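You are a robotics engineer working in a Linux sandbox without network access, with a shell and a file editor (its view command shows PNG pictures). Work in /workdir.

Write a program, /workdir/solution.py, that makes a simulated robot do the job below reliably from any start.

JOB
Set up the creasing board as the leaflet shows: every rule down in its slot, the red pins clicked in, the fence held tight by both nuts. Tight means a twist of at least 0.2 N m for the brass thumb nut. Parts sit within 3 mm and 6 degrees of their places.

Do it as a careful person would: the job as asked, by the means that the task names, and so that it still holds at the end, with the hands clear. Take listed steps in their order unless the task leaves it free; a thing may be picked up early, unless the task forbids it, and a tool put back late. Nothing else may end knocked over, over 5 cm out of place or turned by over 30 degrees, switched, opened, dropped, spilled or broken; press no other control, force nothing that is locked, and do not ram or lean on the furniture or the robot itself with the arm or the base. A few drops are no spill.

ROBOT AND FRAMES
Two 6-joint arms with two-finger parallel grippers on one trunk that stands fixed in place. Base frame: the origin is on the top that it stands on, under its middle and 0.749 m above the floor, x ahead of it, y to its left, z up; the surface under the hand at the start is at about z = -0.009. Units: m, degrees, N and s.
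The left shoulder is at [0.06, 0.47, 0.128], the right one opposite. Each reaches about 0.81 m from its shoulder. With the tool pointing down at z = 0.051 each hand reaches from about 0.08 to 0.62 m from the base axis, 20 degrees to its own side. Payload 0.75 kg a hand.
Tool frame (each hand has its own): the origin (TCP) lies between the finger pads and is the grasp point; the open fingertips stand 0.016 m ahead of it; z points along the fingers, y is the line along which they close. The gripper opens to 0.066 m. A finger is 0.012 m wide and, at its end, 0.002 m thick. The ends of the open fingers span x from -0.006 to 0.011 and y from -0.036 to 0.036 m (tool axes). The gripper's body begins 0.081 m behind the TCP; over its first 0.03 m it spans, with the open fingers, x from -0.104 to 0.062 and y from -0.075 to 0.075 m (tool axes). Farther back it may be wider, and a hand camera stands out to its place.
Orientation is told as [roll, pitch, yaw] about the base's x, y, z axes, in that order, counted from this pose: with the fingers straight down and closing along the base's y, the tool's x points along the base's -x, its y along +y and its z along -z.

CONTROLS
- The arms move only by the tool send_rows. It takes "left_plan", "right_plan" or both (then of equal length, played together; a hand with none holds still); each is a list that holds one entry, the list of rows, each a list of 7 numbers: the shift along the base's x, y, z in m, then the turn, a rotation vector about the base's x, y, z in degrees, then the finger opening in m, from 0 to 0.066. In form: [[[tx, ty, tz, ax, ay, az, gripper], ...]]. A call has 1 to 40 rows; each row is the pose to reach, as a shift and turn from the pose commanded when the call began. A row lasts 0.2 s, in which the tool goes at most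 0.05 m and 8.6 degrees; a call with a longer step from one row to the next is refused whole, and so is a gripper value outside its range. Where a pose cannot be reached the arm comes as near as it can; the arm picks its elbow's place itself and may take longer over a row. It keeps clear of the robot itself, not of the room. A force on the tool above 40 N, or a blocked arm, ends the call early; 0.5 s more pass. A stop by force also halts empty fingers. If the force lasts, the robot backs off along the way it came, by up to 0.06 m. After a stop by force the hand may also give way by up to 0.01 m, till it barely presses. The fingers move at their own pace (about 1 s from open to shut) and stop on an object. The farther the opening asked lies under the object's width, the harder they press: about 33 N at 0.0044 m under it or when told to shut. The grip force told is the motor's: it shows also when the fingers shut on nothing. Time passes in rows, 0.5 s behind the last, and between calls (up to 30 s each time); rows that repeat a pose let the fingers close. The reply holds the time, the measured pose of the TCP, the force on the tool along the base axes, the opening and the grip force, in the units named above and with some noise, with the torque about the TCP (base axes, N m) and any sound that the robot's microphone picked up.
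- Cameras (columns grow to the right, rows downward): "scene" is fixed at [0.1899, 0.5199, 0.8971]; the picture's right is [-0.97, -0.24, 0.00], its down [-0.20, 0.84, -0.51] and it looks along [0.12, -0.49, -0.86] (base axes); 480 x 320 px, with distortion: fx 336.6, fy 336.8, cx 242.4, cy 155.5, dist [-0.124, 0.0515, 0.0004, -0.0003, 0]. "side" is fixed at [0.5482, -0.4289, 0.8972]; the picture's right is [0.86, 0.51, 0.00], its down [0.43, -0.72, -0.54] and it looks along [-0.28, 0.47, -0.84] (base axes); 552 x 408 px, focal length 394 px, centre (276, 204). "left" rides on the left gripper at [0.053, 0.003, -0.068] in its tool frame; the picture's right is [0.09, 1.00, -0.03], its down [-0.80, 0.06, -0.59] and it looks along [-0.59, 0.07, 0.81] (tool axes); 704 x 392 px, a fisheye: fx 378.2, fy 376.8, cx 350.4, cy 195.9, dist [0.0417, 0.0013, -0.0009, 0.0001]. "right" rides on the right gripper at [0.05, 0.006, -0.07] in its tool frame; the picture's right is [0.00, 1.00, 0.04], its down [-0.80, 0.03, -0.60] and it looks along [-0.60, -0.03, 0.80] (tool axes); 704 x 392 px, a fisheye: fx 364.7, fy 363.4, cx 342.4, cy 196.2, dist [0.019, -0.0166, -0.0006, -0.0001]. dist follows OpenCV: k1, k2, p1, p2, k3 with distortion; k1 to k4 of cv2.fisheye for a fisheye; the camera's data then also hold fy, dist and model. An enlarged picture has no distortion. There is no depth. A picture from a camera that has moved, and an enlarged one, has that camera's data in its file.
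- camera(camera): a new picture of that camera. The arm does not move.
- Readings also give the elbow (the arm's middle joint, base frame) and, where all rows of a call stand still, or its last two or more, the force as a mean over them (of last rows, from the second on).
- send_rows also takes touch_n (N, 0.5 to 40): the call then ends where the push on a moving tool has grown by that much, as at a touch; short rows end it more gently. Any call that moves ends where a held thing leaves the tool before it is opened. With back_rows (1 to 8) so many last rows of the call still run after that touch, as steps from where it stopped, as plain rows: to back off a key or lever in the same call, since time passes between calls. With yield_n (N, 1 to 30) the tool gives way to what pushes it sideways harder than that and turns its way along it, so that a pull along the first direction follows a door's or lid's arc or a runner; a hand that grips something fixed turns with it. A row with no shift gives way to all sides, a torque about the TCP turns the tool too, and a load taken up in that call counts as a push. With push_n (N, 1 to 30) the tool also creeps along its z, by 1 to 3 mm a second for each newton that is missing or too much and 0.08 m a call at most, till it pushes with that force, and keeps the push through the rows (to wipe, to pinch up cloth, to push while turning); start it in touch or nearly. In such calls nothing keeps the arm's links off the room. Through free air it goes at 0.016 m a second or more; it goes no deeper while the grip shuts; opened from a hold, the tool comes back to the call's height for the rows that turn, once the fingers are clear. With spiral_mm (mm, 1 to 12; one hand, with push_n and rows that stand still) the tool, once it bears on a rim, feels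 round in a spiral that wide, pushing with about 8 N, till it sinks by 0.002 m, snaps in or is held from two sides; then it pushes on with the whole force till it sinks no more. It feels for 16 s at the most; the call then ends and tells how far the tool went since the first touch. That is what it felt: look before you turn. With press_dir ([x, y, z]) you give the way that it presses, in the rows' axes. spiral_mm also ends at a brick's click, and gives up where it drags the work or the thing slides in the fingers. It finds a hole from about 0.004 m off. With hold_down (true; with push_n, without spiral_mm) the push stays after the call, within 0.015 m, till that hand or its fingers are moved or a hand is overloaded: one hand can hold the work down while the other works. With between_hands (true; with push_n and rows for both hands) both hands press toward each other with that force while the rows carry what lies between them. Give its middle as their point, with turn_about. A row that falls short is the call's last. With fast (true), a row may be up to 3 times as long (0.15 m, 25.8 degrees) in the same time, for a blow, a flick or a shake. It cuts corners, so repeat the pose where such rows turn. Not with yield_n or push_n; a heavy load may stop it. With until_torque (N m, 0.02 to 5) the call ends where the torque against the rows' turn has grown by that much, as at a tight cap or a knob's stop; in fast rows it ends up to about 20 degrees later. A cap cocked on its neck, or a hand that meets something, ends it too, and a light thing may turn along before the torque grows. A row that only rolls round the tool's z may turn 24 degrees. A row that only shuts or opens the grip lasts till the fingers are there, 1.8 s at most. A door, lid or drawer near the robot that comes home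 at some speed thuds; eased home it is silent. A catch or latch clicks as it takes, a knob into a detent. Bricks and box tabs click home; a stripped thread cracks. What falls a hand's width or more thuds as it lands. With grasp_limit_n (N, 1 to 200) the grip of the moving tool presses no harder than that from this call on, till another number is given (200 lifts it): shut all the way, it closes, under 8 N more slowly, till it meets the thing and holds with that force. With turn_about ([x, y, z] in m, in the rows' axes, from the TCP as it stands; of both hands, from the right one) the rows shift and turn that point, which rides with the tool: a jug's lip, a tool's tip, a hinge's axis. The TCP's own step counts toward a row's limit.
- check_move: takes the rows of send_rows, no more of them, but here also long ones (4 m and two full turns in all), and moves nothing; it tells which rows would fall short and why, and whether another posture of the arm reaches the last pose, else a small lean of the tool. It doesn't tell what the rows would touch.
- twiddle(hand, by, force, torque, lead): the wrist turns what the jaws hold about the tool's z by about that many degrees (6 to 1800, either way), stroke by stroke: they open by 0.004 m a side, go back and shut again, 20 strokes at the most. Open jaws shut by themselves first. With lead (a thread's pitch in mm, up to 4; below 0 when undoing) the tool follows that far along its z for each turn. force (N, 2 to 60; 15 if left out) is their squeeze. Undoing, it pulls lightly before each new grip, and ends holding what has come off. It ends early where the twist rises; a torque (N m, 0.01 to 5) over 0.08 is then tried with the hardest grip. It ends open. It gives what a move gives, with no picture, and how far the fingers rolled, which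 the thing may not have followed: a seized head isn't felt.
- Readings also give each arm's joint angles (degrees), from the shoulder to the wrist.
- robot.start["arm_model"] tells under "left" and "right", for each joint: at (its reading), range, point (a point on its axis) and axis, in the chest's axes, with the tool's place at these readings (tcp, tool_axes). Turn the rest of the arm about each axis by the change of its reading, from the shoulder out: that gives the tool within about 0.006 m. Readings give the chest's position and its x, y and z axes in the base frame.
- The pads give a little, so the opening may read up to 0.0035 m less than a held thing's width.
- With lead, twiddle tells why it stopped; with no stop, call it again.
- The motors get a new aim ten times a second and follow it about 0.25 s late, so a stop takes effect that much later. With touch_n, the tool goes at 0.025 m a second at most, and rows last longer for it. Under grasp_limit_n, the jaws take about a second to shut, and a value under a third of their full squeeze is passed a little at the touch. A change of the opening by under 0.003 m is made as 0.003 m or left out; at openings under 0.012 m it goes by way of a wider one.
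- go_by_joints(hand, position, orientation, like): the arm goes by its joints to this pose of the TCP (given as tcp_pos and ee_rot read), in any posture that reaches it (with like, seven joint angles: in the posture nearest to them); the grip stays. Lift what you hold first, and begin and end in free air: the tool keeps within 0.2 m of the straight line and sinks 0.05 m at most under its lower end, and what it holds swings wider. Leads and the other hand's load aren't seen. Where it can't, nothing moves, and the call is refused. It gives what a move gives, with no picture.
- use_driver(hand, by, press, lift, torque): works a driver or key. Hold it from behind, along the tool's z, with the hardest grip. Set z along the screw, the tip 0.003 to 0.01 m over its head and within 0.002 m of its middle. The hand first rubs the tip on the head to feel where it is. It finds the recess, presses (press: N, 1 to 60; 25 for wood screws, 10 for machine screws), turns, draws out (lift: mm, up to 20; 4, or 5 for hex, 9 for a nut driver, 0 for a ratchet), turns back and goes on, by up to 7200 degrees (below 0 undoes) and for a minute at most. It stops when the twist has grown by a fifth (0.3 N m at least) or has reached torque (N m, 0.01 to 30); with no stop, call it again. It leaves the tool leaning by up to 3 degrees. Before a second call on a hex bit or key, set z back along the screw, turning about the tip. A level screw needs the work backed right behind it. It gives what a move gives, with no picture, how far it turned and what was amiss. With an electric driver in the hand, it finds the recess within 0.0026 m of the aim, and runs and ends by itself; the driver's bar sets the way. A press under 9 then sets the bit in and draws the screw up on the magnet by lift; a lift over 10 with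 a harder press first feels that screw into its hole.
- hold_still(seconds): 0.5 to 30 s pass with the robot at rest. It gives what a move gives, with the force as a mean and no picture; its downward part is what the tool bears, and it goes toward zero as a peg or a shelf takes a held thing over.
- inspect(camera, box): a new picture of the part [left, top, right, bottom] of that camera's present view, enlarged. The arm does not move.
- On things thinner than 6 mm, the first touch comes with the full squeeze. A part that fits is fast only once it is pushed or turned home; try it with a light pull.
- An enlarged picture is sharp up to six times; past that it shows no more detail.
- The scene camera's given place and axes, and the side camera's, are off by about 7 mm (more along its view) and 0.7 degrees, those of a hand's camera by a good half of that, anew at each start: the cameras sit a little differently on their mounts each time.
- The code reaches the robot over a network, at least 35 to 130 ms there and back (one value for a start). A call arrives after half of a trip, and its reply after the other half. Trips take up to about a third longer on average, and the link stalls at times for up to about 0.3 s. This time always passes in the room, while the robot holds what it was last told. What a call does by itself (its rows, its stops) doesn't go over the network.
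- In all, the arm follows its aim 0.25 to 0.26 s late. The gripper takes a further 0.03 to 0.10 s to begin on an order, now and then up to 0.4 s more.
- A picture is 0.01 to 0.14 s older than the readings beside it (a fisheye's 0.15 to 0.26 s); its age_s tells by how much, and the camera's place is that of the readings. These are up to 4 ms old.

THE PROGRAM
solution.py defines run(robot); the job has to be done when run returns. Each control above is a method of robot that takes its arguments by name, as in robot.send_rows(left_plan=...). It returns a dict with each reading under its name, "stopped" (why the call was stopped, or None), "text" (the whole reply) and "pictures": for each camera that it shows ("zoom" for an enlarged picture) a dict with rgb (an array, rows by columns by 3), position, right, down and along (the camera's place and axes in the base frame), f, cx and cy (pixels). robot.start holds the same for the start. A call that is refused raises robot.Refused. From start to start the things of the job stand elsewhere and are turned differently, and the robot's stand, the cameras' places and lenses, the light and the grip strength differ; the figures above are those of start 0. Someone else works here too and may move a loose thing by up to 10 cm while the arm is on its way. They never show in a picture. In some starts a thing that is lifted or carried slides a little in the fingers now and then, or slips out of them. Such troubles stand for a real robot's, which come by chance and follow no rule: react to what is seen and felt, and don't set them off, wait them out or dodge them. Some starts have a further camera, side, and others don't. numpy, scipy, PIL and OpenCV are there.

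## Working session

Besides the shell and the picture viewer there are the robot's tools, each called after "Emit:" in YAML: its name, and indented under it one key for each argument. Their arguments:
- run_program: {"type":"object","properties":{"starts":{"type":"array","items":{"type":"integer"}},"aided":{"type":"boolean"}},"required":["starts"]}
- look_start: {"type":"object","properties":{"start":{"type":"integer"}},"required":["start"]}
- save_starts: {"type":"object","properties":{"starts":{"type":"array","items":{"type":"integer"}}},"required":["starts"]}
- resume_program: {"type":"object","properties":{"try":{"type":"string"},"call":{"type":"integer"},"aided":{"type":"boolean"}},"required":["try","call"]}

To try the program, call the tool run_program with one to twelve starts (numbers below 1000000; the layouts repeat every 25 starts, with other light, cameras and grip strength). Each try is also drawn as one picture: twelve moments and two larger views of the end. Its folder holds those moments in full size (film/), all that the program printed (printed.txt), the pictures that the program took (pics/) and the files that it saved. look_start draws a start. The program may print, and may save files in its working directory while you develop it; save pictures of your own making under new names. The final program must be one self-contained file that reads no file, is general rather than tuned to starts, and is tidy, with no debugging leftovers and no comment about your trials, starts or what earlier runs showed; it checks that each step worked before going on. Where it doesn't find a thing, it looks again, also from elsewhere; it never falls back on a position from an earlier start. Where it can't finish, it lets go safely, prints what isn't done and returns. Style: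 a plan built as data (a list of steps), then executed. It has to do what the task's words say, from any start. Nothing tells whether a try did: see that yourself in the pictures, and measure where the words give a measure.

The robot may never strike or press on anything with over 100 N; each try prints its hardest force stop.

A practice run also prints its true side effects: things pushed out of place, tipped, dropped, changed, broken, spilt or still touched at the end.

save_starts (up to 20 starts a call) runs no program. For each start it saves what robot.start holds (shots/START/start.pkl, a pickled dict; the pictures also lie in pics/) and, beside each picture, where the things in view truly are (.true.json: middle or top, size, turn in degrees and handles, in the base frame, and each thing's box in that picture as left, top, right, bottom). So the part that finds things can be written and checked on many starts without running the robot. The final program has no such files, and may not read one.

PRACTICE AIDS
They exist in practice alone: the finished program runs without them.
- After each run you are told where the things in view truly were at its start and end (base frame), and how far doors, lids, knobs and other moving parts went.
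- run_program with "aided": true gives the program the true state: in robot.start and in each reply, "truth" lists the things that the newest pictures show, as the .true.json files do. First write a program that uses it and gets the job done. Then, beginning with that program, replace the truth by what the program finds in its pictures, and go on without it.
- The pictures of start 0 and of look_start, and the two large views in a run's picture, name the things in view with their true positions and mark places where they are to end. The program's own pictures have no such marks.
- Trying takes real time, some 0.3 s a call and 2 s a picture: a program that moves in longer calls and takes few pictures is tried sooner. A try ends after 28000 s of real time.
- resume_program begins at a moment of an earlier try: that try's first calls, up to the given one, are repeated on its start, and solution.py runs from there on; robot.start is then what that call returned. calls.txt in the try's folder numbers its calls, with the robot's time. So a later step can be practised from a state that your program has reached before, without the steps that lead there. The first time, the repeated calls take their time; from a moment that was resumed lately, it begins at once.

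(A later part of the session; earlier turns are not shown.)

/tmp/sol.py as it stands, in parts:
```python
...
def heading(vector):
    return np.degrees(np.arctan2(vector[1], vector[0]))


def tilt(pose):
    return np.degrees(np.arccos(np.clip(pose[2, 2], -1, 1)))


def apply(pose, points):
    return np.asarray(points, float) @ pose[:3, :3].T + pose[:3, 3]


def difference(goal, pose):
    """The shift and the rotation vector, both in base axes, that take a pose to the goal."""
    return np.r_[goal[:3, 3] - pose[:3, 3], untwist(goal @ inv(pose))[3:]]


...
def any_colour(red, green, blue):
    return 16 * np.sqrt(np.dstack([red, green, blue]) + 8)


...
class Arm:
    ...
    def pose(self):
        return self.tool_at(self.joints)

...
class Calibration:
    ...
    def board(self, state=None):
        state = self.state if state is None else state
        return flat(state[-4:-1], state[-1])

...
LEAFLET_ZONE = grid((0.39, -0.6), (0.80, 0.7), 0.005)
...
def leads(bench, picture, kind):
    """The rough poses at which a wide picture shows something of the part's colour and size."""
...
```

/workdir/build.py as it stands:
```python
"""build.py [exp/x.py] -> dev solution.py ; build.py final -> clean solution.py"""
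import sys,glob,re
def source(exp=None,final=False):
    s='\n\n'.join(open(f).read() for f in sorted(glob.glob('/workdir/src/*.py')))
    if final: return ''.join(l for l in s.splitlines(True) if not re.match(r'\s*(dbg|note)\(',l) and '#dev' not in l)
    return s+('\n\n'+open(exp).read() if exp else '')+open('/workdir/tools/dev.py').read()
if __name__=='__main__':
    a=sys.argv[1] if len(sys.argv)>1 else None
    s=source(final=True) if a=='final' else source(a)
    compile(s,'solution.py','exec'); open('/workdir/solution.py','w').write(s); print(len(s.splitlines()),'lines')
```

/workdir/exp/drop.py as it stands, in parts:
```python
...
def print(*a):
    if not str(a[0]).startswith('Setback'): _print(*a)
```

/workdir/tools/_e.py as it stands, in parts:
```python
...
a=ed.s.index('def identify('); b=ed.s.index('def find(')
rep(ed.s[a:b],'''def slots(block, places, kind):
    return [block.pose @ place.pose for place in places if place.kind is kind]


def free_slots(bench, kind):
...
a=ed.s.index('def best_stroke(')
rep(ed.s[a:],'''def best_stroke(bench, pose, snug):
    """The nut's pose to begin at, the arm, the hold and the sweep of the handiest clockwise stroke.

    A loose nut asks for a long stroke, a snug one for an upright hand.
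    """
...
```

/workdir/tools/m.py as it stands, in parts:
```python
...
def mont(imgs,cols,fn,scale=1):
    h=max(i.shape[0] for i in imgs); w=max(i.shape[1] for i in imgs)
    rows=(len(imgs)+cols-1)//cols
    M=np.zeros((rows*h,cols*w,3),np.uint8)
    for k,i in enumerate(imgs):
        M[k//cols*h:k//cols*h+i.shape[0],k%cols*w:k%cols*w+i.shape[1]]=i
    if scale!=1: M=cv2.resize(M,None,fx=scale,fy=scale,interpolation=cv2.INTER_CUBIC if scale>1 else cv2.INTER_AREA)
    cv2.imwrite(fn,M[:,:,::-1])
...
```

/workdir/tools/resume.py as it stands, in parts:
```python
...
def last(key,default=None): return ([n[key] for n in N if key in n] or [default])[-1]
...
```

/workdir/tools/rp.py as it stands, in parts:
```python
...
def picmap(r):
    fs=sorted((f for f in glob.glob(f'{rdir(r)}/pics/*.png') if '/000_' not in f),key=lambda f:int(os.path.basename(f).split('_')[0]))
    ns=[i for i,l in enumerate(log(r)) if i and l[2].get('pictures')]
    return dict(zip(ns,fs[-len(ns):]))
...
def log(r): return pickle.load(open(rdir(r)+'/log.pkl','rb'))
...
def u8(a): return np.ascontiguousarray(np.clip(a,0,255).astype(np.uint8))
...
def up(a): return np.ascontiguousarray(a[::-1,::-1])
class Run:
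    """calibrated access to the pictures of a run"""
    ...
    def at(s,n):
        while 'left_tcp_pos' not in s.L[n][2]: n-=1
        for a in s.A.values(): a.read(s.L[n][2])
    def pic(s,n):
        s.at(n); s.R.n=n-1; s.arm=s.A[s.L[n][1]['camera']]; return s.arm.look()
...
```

View /workdir/v/a.png

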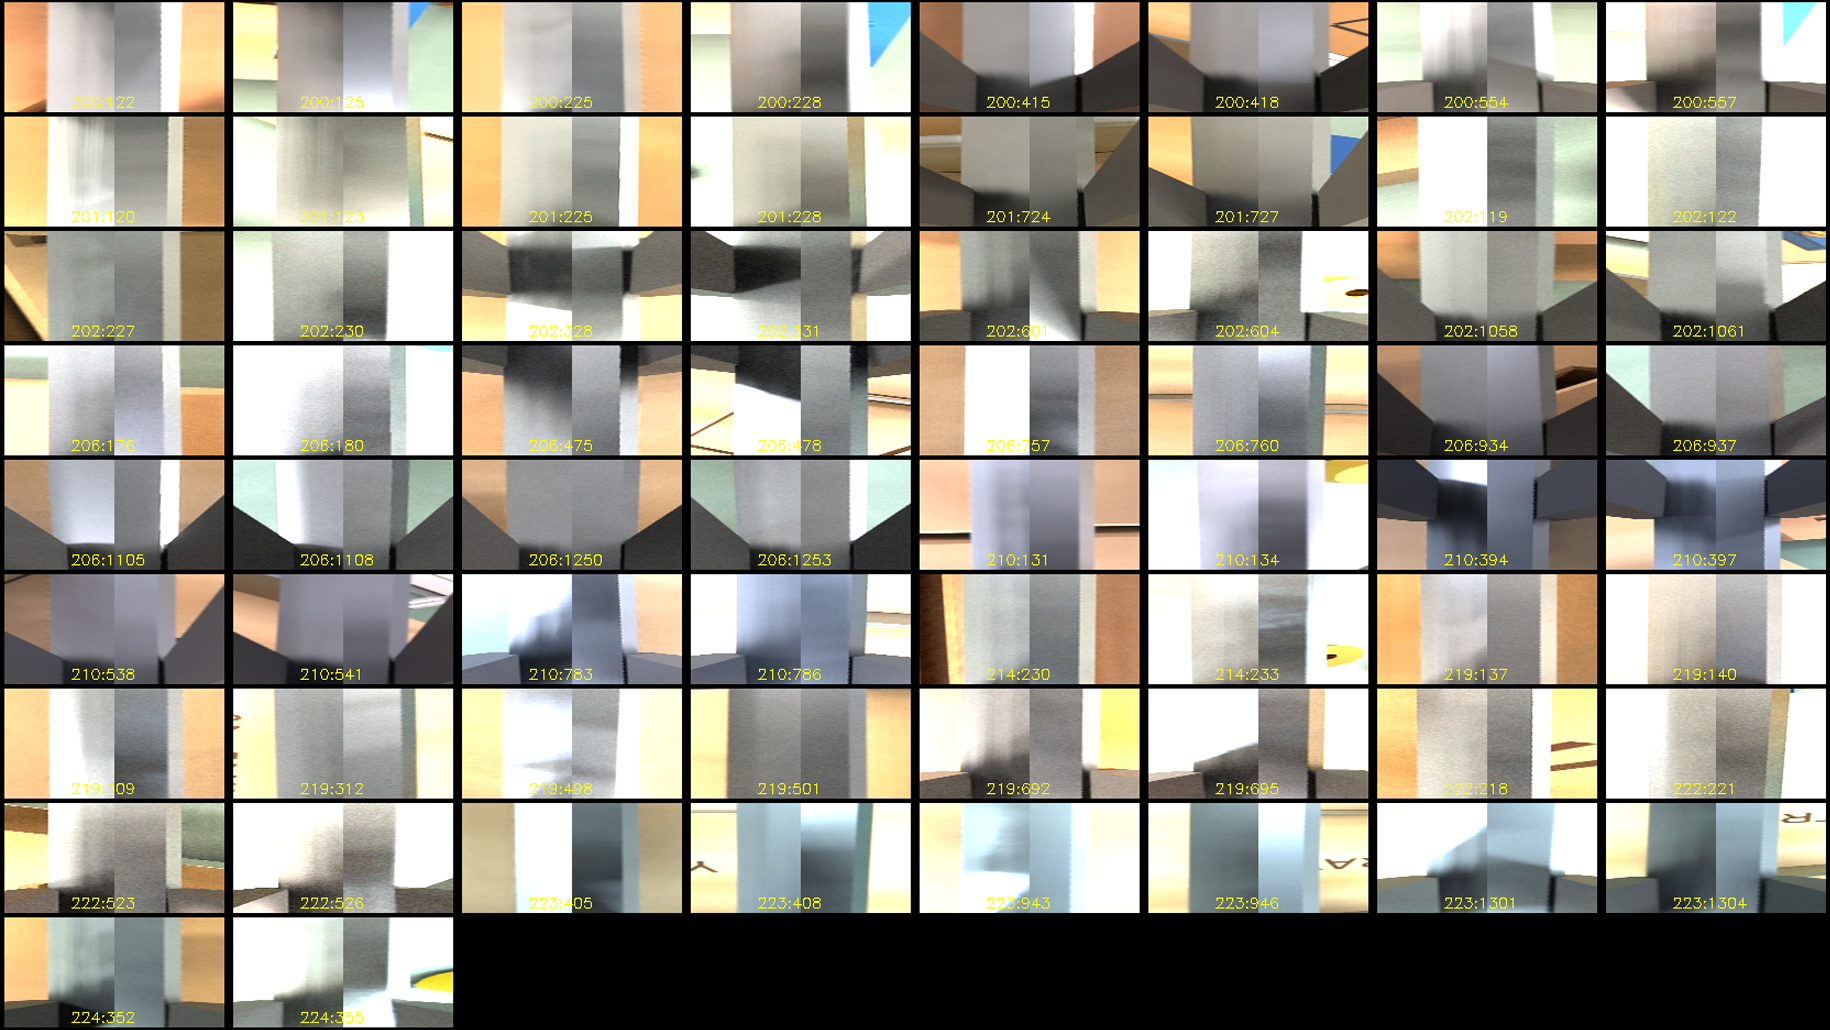

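```bash
cd /workdir/tools && cat > _a.py <<'E'
from rp import *
D=pickle.load(open('/tmp/bevel.pkl','rb'))
def score(im,gap=14,sig=1.2,win=11,tol=3,sx=15):
    colours=any_colour(*cv2.split(np.ascontiguousarray(im[:,480:590])))
    steps = norm(ndimage.gaussian_filter(colours, (sx, sig, 0), order=(0, 1, 0)), axis=2)
    lines = ndimage.maximum_filter1d(steps - ndimage.grey_opening(steps, (1, win)), tol)
    return np.sqrt(np.minimum(lines[:, gap:], lines[:, :-gap]).max(1)).mean()
for k in (dict(),dict(gap=13),dict(gap=15),dict(tol=5),dict(tol=1),dict(win=15),dict(sig=2,win=15),dict(sx=30),dict(sx=8)):
    s=np.array([np.log(score(o['im'],**k)/score(o['im'][:,::-1],**k)) for o in D]); m=np.array([o['meet'] for o in D])
    print(k,'lift',np.sort(s[~m])[:5],np.median(s[~m]).round(2),'meet',np.sort(s[m])[:4],np.median(s[m]).round(2),[D[i]['tag'] for i in np.argsort(s)[:3]])
E
python3 _a.py
```

```text
{} lift [-0.4   0.04  0.47  0.48  0.48] 1.0 meet [0.11 0.53 0.56 0.61] 1.04 ['223:405', '206:1250', '206:937']
{'gap': 13} lift [-0.33  0.13  0.48  0.51  0.53] 1.03 meet [0.09 0.53 0.53 0.54] 1.02 ['223:405', '206:937', '206:1250']
{'gap': 15} lift [-0.42  0.01  0.43  0.45  0.47] 0.89 meet [0.13 0.53 0.62 0.64] 1.05 ['223:405', '206:1250', '206:937']
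{'tol': 5} lift [-0.42  0.04  0.37  0.38  0.45] 0.98 meet [0.03 0.5  0.53 0.55] 1.03 ['223:405', '206:937', '206:1250']
{'tol': 1} lift [-0.21  0.15  0.4   0.42  0.53] 0.96 meet [0.19 0.52 0.55 0.68] 1.07 ['223:405', '206:1250', '206:937']
{'win': 15} lift [-0.43  0.03  0.32  0.4   0.44] 0.77 meet [-0.    0.45  0.49  0.6 ] 0.98 ['223:405', '206:937', '206:1250']
{'sig': 2, 'win': 15} lift [-0.49  0.23  0.34  0.39  0.4 ] 0.79 meet [0.06 0.37 0.52 0.54] 0.99 ['223:405', '206:937', '206:1250']
{'sx': 30} lift [-0.4   0.    0.31  0.47  0.5 ] 1.01 meet [0.26 0.46 0.48 0.57] 1.04 ['223:405', '206:1250', '206:937']
{'sx': 8} lift [-0.4  -0.01  0.47  0.47  0.49] 0.99 meet [0.04 0.52 0.54 0.64] 1.02 ['223:405', '206:1250', '206:937']
```

```bash
cd /workdir/tools && cat > fin.py <<'E'
"""fin.py run: last known tilts of the parts, and all tilts at rest"""
from rp import *
for d in sorted(glob.glob(f'/workdir/runs/{sys.argv[1]}_*')):
    L=log(d); last={}; rest={}
    for l in L:
        T=l[2].get('truth') or []
        for nm in set(t['name'] for t in T):
            v=[t.get('tilt') for t in T if t['name']==nm]
            if len(v)>=len(last.get(nm,[])): last[nm]=v
            rest.setdefault(nm,set()).update(int(round(t['tilt'],-1)) for t in T if t['name']==nm and t['centre'][2]<0.035 and 'tilt' in t)
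    K=[k for k in sorted(last) if any(w in k for w in('creasing rule','side pin','thumb nut','fence'))]
    print(d[-3:],' '.join(f'{k[:3]}{last[k]}' for k in K if max(last[k])>3),'| rests',' '.join(f'{k[:3]}{sorted(rest[k]-{0})}' for k in K if 'rule' not in k)); log.cache_clear()
E
python3 fin.py 037; grep -v "creep\|track" ../runs/037_start206/dbg.txt | awk '$1>80 && $1<560' | cut -c1-110 | grep -v "crest\|height"
```

```text
200  | rests blu[10] bra[] red[90]
201 lon[180, 180] med[180, 0] red[90, 0] | rests blu[] bra[90] red[90]
202 med[0, 180] | rests blu[] bra[40, 180] red[90]
206 blu[180] lon[180, 0] med[180, 180] sho[3, 180, 3, 178] | rests blu[10, 180] bra[] red[90]
210 sho[3, 180, 3, 3] | rests blu[10] bra[] red[90]
214 sho[0, 52, 180, 0] | rests blu[] bra[30, 90] red[90]
219 lon[180, 0] sho[180, 0, 180, 0] | rests blu[] bra[] red[10, 90, 180]
222 med[180, 3] sho[2, 0, 180, 3] | rests blu[10, 20] bra[] red[10, 90, 120]
223 lon[0, 180] | rests blu[10] bra[180] red[90]
224  | rests blu[80] bra[90, 180] red[10, 90]
  93 close 1.10 [ 0.05  0.47 -0.32 -0.15  0.01 -0.29]
 110 INSERT long rule 0 0.47
 120 STEP long rule
 126 leg 1.73 left 0 place
 139 close 1.10 [-0.47 -0.17 -1.18  0.22 -0.11  0.  ]
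 141 DROP long rule [433.55 308.06  82.69]
 143 TROUBLE dropped
 155 stereo long rule [1.83 1.79 1.38] 0.87 [446.38 309.11  18.11] tilt 91.21
 155 leg 175.08 left 9 place
 157 hover 26 0.79 [-0.34 -0.27 -0.04 -0.   -0.   -0.17]
 173 close 22.70 [-0.98 -0.07  1.39 -0.15 -0.24 -0.07]
 175 load 22.70 21 0.91 [ 0.63 -0.16  0.01  0.09 -0.4   2.02]
 179 load 22.70 17 0.74 [ 0.02 -0.16  0.13 -0.04  0.03 -0.03]
 182 offered 34 0.50 [-1.54  0.02  0.03  0.03  0.04 -0.9 ]
 197 close 1.30 [-2.9  -1.06 -2.53  0.03 -0.37  0.9 ]
 216 INSERT long rule 0 7.29
 234 INSERT long rule 1 13.36
 257 INSERT long rule 2 7.39
 271 INSERT long rule 3 13.54
 297 INSERT long rule 4 7.07
 312 INSERT long rule 5 13.42
 331 INSERT long rule 6 12.83
 352 INSERT long rule 7 12.34
 370 INSERT long rule 8 18.58
 388 INSERT long rule 9 18.49
 407 INSERT long rule 10 18.22
 424 INSERT long rule 11 12.54
 445 TROUBLE the long rule does not go into its place
 457 stereo long rule [1.9  1.8  1.74] 0.93 [314.62  72.09  28.21] tilt 90.84
 457 leg 46.66 right 19 place
 461 hover 33 0.75 [ 0.18  0.32 -0.22  0.01  0.01  0.08]
 472 close 22.70 [-1.21  1.01 -2.57  0.03 -0.32 -0.19]
 474 load 22.70 26 0.68 [-0.36  0.75 -0.12  0.08 -0.35 -0.28]
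 477 load 22.70 37 0.97 [ 0.37 -0.31 -0.29 -3.37  0.07  0.31]
 480 offered 19 0.43 [-0.68 -0.39 -0.05  0.01  0.26 -0.22]
 492 close 1.10 [ 0.    0.01 -0.25  0.09 -0.05 -0.22]
 517 INSERT long rule 0 -0.28
 527 STEP medium rule
 533 leg 1.62 left 0 place
 546 close 1.00 [-0.09  0.24 -0.46 -0.1  -0.08  0.1 ]
 548 DROP medium rule [351.5  279.38  82.77]
 550 TROUBLE dropped
```

```bash
cd /workdir/tools && cat > _a.py <<'E'
from rp import *
R=Run('037_start206')
for x in R.N:
    n=x['n']
    if 170<n<430 and ('load' in x or 'offered' in x):
        P=x.get('fit',x['pose']); T=[t for t in R.L[n][2]['truth'] if 'long' in t['name']]; t=min(T,key=lambda t:norm(t['centre']-P[:3,3]),default=None)
        if t: print(n,(apply(inv(P),np.array(t['centre']))*1000).round(1),round(heading(P[:3,0]),1),t['yaw'],round(tilt(P),1),t['tilt'],t['foot_top_z'])
ns=[n for n in R.pics if any('fence' in t['name'] and t['tilt']==180 for t in R.L[n][2]['truth'])]; print(ns[:14])
print([x['n'] for x in R.N if x.get('hover')=='fence' or x.get('load')=='fence'],[x['n'] for x in Run('037_start224').N if 'fence' in (x.get('hover'),x.get('load'),x.get('offered'))])
E
python3 _a.py
```

```text
175 [-5.2  0.2 -7. ] 95.0 95.0 89.2 91 [0.037, 0.041]
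179 [-6.   1.9  3.6] -158.0 -159.0 53.1 127 [0.1, 0.168]
182 [-4.5  1.8  3.6] -158.7 -159.0 53.0 127 [0.1, 0.168]
204 [ 1.3  6.  -8.7] -95.2 -96.0 0.2 179 [0.044, 0.071]
219 [ 1.1  6.2 -9. ] -95.5 -96.0 1.1 176 [0.031, 0.065]
237 [ 0.9  6.1 -8.7] -94.7 -95.0 0.6 176 [0.045, 0.08]
260 [ 0.7  6.5 -8.7] -94.8 -95.0 0.8 175 [0.045, 0.081]
274 [ 0.9  6.4 -7.8] -95.2 -96.0 0.8 176 [0.033, 0.066]
300 [ 1.   6.7 -9.2] -95.1 -95.0 0.6 176 [0.048, 0.081]
315 [ 0.9  6.7 -7.5] -95.2 -96.0 0.7 176 [0.034, 0.068]
334 [ 0.3  5.8 -6.6] -94.7 -95.0 0.4 176 [0.037, 0.071]
355 [ 1.1  5.8 -7.9] -95.0 -95.0 0.2 175 [0.042, 0.077]
373 [ 1.7  6.7 -7.2] -95.4 -96.0 0.2 179 [0.047, 0.072]
391 [ 1.5  5.9 -7.3] -94.9 -95.0 0.0 179 [0.047, 0.072]
410 [ 1.9  6.2 -7.7] -94.9 -95.0 1.3 180 [0.057, 0.081]
[2037, 2039, 2041, 2043, 2058, 2059, 2088, 2090, 2092, 2097, 2099, 2101, 2105, 2118]
[1788, 1813, 1825, 1846, 1850, 1871, 1875, 1896, 1909, 1913, 1929, 1943, 1960, 1985, 1998, 2021, 2043, 2058] [971, 1001, 1014, 1016, 1033, 1050, 1071]
```

```bash
cd /workdir/tools && cat > _a.py <<'E'
from rp import *
for d in sorted(glob.glob('/workdir/runs/037_*')):
    R=Run(d); B=[t for l in R.L[R.n0-30:R.n0+20] for t in l[2].get('truth') or [] if t['name']=='creasing board'][0]
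    g=np.r_[B['centre'][:2],B['foot_top_z'][0]+0.018]-R.board[:3,3]; s=f'{d[-3:]} '
    for i,x in enumerate(R.N):
        if 'rule' in x.get('offered',''):
            y=next((y for y in R.N[i:] if 'load' in y or 'hover' in y),None)
            tr=next(y for y in R.N[i:] if 'trail' in y)['trail']
            s+=f"\n   {x['n']} {x['offered'][:3]} sup{x['support']:.2f} F{norm(tr[-1,6:9]):.0f} m{norm(tr[-1,:3]):.1f}"
            for z,P in ((x,x['pose']),(x,x['fit']),(y,y['pose'])):
                T=[t for t in R.L[z['n']][2]['truth'] if x['offered'][:4] in t['name']]; t=min(T,key=lambda t:norm(t['centre']-P[:3,3]),default=None)
                if t and 'hover' not in z and norm(t['centre']-P[:3,3])<0.03: s+=' '+str((apply(inv(P),np.array(t['centre'])-g)*1000).round().astype(int))
    print(s); log.cache_clear()
E
python3 _a.py
```

```text
200 
   127 lon sup0.54 F10 m1.7 [1 0 2] [0 0 2] [0 0 1]
   230 lon sup0.62 F8 m0.5 [-1 -1  1] [ 0 -1  1] [1 0 1]
   420 med sup0.56 F4 m0.9 [1 0 1] [1 0 1] [-1  0  1]
   559 sho sup0.67 F9 m0.7 [0 0 1] [ 1 -1  1] [-1  1  0]
201 
   125 lon sup0.37 F4 m0.8 [ 0 -1  2] [0 1 2] [0 0 0]
   230 lon sup0.52 F6 m0.7 [-2  0  1] [-2  0  1] [ 1 -1 -2]
   386 med sup0.56 F7 m1.1
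   729 sho sup0.46 F8 m0.5 [1 1 2] [0 1 2] [0 1 2]
202 
   124 lon sup0.43 F7 m0.5
   232 lon sup0.40 F8 m0.5 [ 1  0 -1]
   333 med sup0.42 F11 m3.2
   606 sho sup0.54 F9 m0.8
   781 sho sup0.69 F6 m3.6 [ 2 -1  0]
   1063 sho sup0.48 F6 m3.8 [0 0 0]
206 
   182 lon sup0.50 F20 m7.9 [-1  0 -1] [ 0  0 -1] [-1 -1 -8]
   480 lon sup0.43 F5 m0.8 [0 0 0] [0 0 0] [1 0 0]
   615 med sup0.57 F3 m1.0
   762 med sup0.51 F7 m1.1 [ 0 -1  0] [ 1 -1  1] [0 0 1]
   939 sho sup0.59 F8 m0.2 [ 1 -1  0] [ 0 -1  0] [ 0 -1 -1]
   1110 sho sup0.62 F5 m0.9 [0 0 0] [0 0 0] [ 1  0 -1]
   1255 sho sup0.76 F3 m1.0 [0 0 0] [0 0 1] [ 1 -1 -1]
210 
   136 lon sup0.53 F8 m2.5 [1 1 0] [0 1 0] [-1  0 -1]
   399 med sup0.72 F4 m1.2 [ 0  0 -1] [ 0  0 -1] [0 0 0]
   543 sho sup0.68 F3 m1.3 [0 1 0] [0 1 0] [0 1 0]
   788 sho sup0.81 F9 m1.4 [ 0  0 -1] [-1 -1 -1] [1 1 0]
214 
   235 lon sup0.62 F9 m0.3 [0 0 0]
   469 med sup0.76 F8 m1.5 [ 1 -1  0]
   598 sho sup0.55 F3 m0.9 [-1  0  0]
219 
   142 lon sup0.47 F8 m0.5 [-2  0  1] [0 1 1] [0 0 0]
   314 lon sup0.48 F8 m0.4 [-2 -2  1] [0 0 1] [1 1 1]
   503 med sup0.62 F8 m0.2 [-3 -1  1] [0 0 1] [0 0 1]
   697 sho sup0.45 F7 m0.8 [0 0 1] [0 0 1] [-1  1 -1]
   959 sho sup0.65 F8 m0.8
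222 
   223 med sup0.49 F9 m1.1 [ 0 -2  0] [-1 -1  1] [-1  0  2]
   397 sho sup0.50 F9 m0.9
   528 sho sup0.68 F11 m2.3 [-1  0  1] [0 0 1] [-1  0  1]
223 
   410 lon sup0.48 F9 m0.8 [ 3 -2 -1] [ 1 -1 -1] [ 2 -1 -1]
   535 lon sup0.45 F16 m5.5
   948 med sup0.51 F7 m0.9 [ 0 -2 -1] [ 0 -1 -1] [-1 -1  0]
   1306 sho sup0.78 F9 m1.0 [ 0 -2 -1] [ 0 -1 -1] [-1 -1 -1]
224 
   357 sho sup0.59 F8 m2.2 [ 0 -1  0] [1 0 0] [-1  0  0]
```

```bash
cd /workdir/tools && cat > _a.py <<'E'
from rp import *
ims=[]
for r,n0,n1 in (('037_start206',182,197),('037_start223',535,549)):
    R=Run(r); R.at(n0); G={h:a.pose for h,a in R.A.items()}; P=[x for x in R.N if x['n']==n0 and 'offered' in x][0]['fit']
    for h in G: print(h,'tool z in part',(inv(P)@G[h])[:3,2],'x',(inv(P)@G[h])[:3,0],(inv(P)@G[h])[:3,3]*1000)
    for n in range(n0+1,n1+1,2):
        R.at(n); print(n,[ (P[:3,:3].T@difference(a.pose,G[h])[:3]*1000).round(1) for h,a in R.A.items()])
R=Run('037_start206')
for n in (2043,2058,1788): ims.append(up(u8(R.pic(n).rgb*1.3)))
R=Run('037_start224')
for n in (1001,1014,1016): ims.append(up(u8(R.pic(n).rgb*1.3)))
mont(ims,3,'/workdir/v/a.png',0.8)
E
python3 _a.py
```

```text
left tool z in part [ 0.01  1.   -0.  ] x [-1.    0.01  0.01] [ 26.67 -14.11  -0.24]
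right tool z in part [-0.5  -0.   -0.87] x [-0.87 -0.02  0.5 ] [45.06  3.54 74.69]
183 [array([0., 0., 0.]), array([-23.7,  -3.7, -37.7])]
185 [array([0., 0., 0.]), array([-26.2,  -3.8, -41.7])]
187 [array([0., 0., 0.]), array([-30.1,  -3.2, -45.9])]
189 [array([ 1. ,  0.2, -0.4]), array([-33.7,  -2.9, -48.6])]
191 [array([ 1.5,  0.7, -0.7]), array([-37.6,  -2.9, -51.1])]
193 [array([-2.7,  0.4, -0.8]), array([-41.9,  -3.1, -51.6])]
195 [array([-3.3,  1.3, -2.3]), array([-42.8,  -2.4, -53. ])]
197 [array([-0.3,  4.1, -6.9]), array([-41. ,  -2.5, -61.3])]
left tool z in part [0.01 1.   0.04] x [-1.    0.    0.01] [ 27.32 -14.26  -0.31]
right tool z in part [-0.52  0.03 -0.86] x [-0.86 -0.03  0.52] [47.76  5.67 72.33]
536 [array([0., 0., 0.]), array([-20.5,  -5.4, -32.9])]
538 [array([0. , 0.1, 0.1]), array([-24.5,  -5.2, -38.5])]
540 [array([-3.1, -0.1, -0.4]), array([-28.4,  -5.2, -40.7])]
542 [array([-0.4,  0.7, -1.3]), array([-31.7,  -4.5, -45.7])]
544 [array([ 1. ,  1.2, -1.7]), array([-36.1,  -4.3, -49.2])]
546 [array([ 2.3,  1.5, -2.3]), array([-38.5,  -4.5, -51.6])]
548 [array([ 3.3,  2.3, -3.3]), array([-39.6,  -3.2, -54.2])]
```

View /workdir/v/a.png

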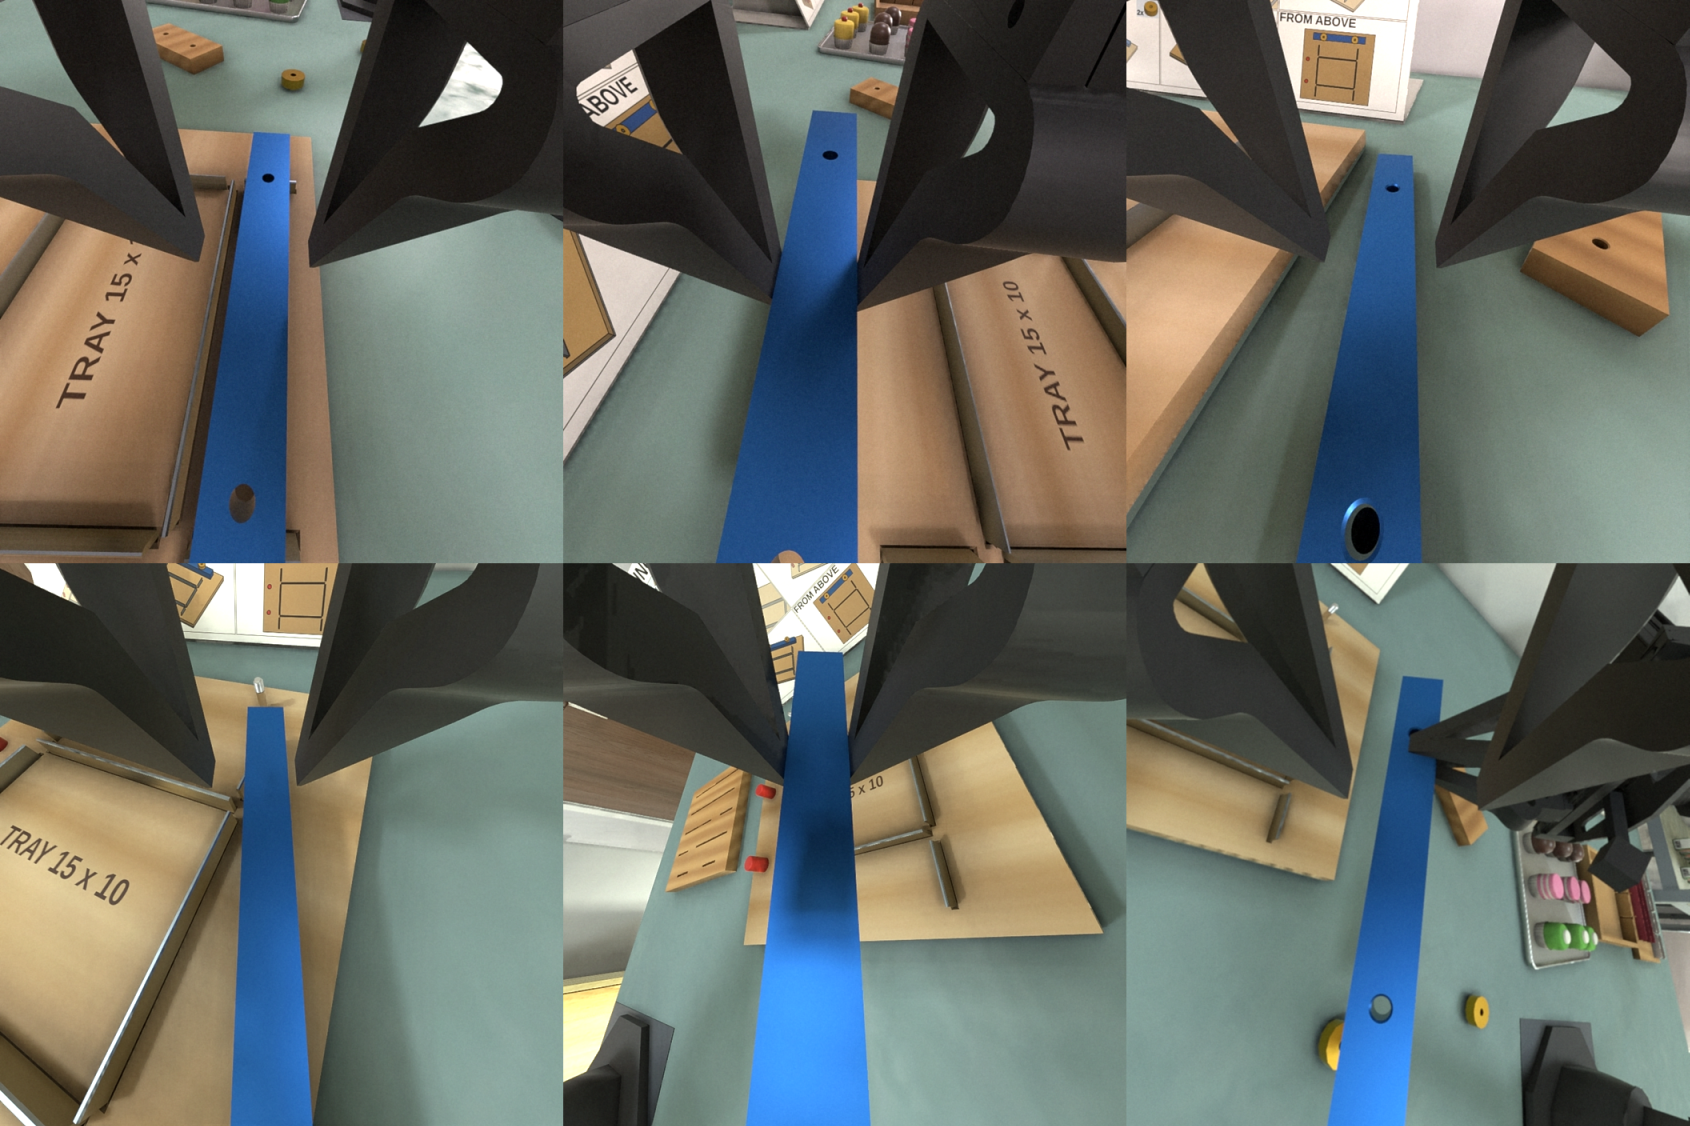

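```bash
cd /workdir/tools
cat > _a.py <<'E'
from rp import *
R=Run('037_start214'); last=None; pn=0
for n in picmap(R.r):
    for t in R.L[n][2].get('truth') or []:
        if 'sampler leaflet' in t['name']:
            k=(t['centre'],t['yaw'])
            if k!=last: print(pn,n,t['centre'],t['yaw'],t['size'])
            last=k; pn=n
foot=[x['foot'] for x in R.N if 'foot' in x][0]; print(np.round(foot[::10]*100).astype(int), LEAFLET_ZONE[0,::10,1])
for n in range(1006,1092):
    if R.L[n][0]=='send_rows':
        R.at(n); h='left' if 'left_plan' in R.L[n][1] else 'right'; a=R.A[h]
        if h=='right': print(n,h,(a.pose[:3,3]*1000).round(),round(heading(a.pose[:3,0])),round(180-tilt(a.pose)),a.force)
E
python3 _a.py
```

```text
0 879 [0.588, -0.824, 0.126] -101.0 [0.42, 0.193, 0.265]
[100 100 100  40  74  74  74  74  74  49  49  49  49  50  51  51  51  51  59 100 100 100  73  73  39  39] [-0.6  -0.55 -0.5  -0.45 -0.4  -0.35 -0.3  -0.25 -0.2  -0.15 -0.1  -0.05  0.    0.05  0.1   0.15  0.2   0.25  0.3   0.35  0.4   0.45  0.5   0.55  0.6   0.65]
1011 right [ 270. -170.  262.] -180 5 [-5.6 -6.7 -6.2]
1013 right [ 148. -385.  115.] -128 6 [2.7 4.2 3.2]
1015 right [ 173. -301.  106.] -128 9 [-3.1 -4.6 -1.6]
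1017 right [ 380. -198.  258.] 180 5 [-10.2  -8.   -7.5]
1019 right [ 240. -200.  264.] -15 5 [4.9 7.6 5. ]
1021 right [ 299. -361.  261.] -180 5 [2.1 1.7 2.6]
1023 right [ 501. -330.  256.] 180 5 [-15.5  -4.8  -8.5]
1025 right [ 120. -160.  261.] -90 5 [-1.8 -6.8 -5.2]
1027 right [475. -48. 101.] -15 16 [-13.3 -17.2  -3.2]
1029 right [386. -25.  99.] -15 16 [10.9 17.8  1.4]
1031 right [ 317. -320.  231.] 114 5 [5.8 4.5 2.7]
1032 right [ 296. -402.  264.] 50 6 [ 1.9  1.8 -3.1]
1034 right [ -41. -812.  110.] 70 1 [ 2.9  8.2 -0.6]
1036 right [ -52. -723.  118.] 70 0 [-3.  -8.4  1. ]
1038 right [ 271. -400.  279.] -160 5 [-5.6 -2.2 -6.5]
1046 right [494. -68. 112.] -166 32 [-7.7 -9.6 -0.4]
1048 right [405. -61. 111.] -166 32 [ 8.  11.5 -0.7]
1050 right [ 267. -403.  284.] -160 4 [-0.4  0.4 -5.6]
1070 right [ -18. -382.  116.] -61 0 [ 0.3 -0.6  4.2]
1072 right [ -12. -291.  115.] -60 0 [ 2.2 -5.5 -0.9]
1074 right [ 270. -400.  279.] -160 5 [-4.6 -1.2 -6.4]
```

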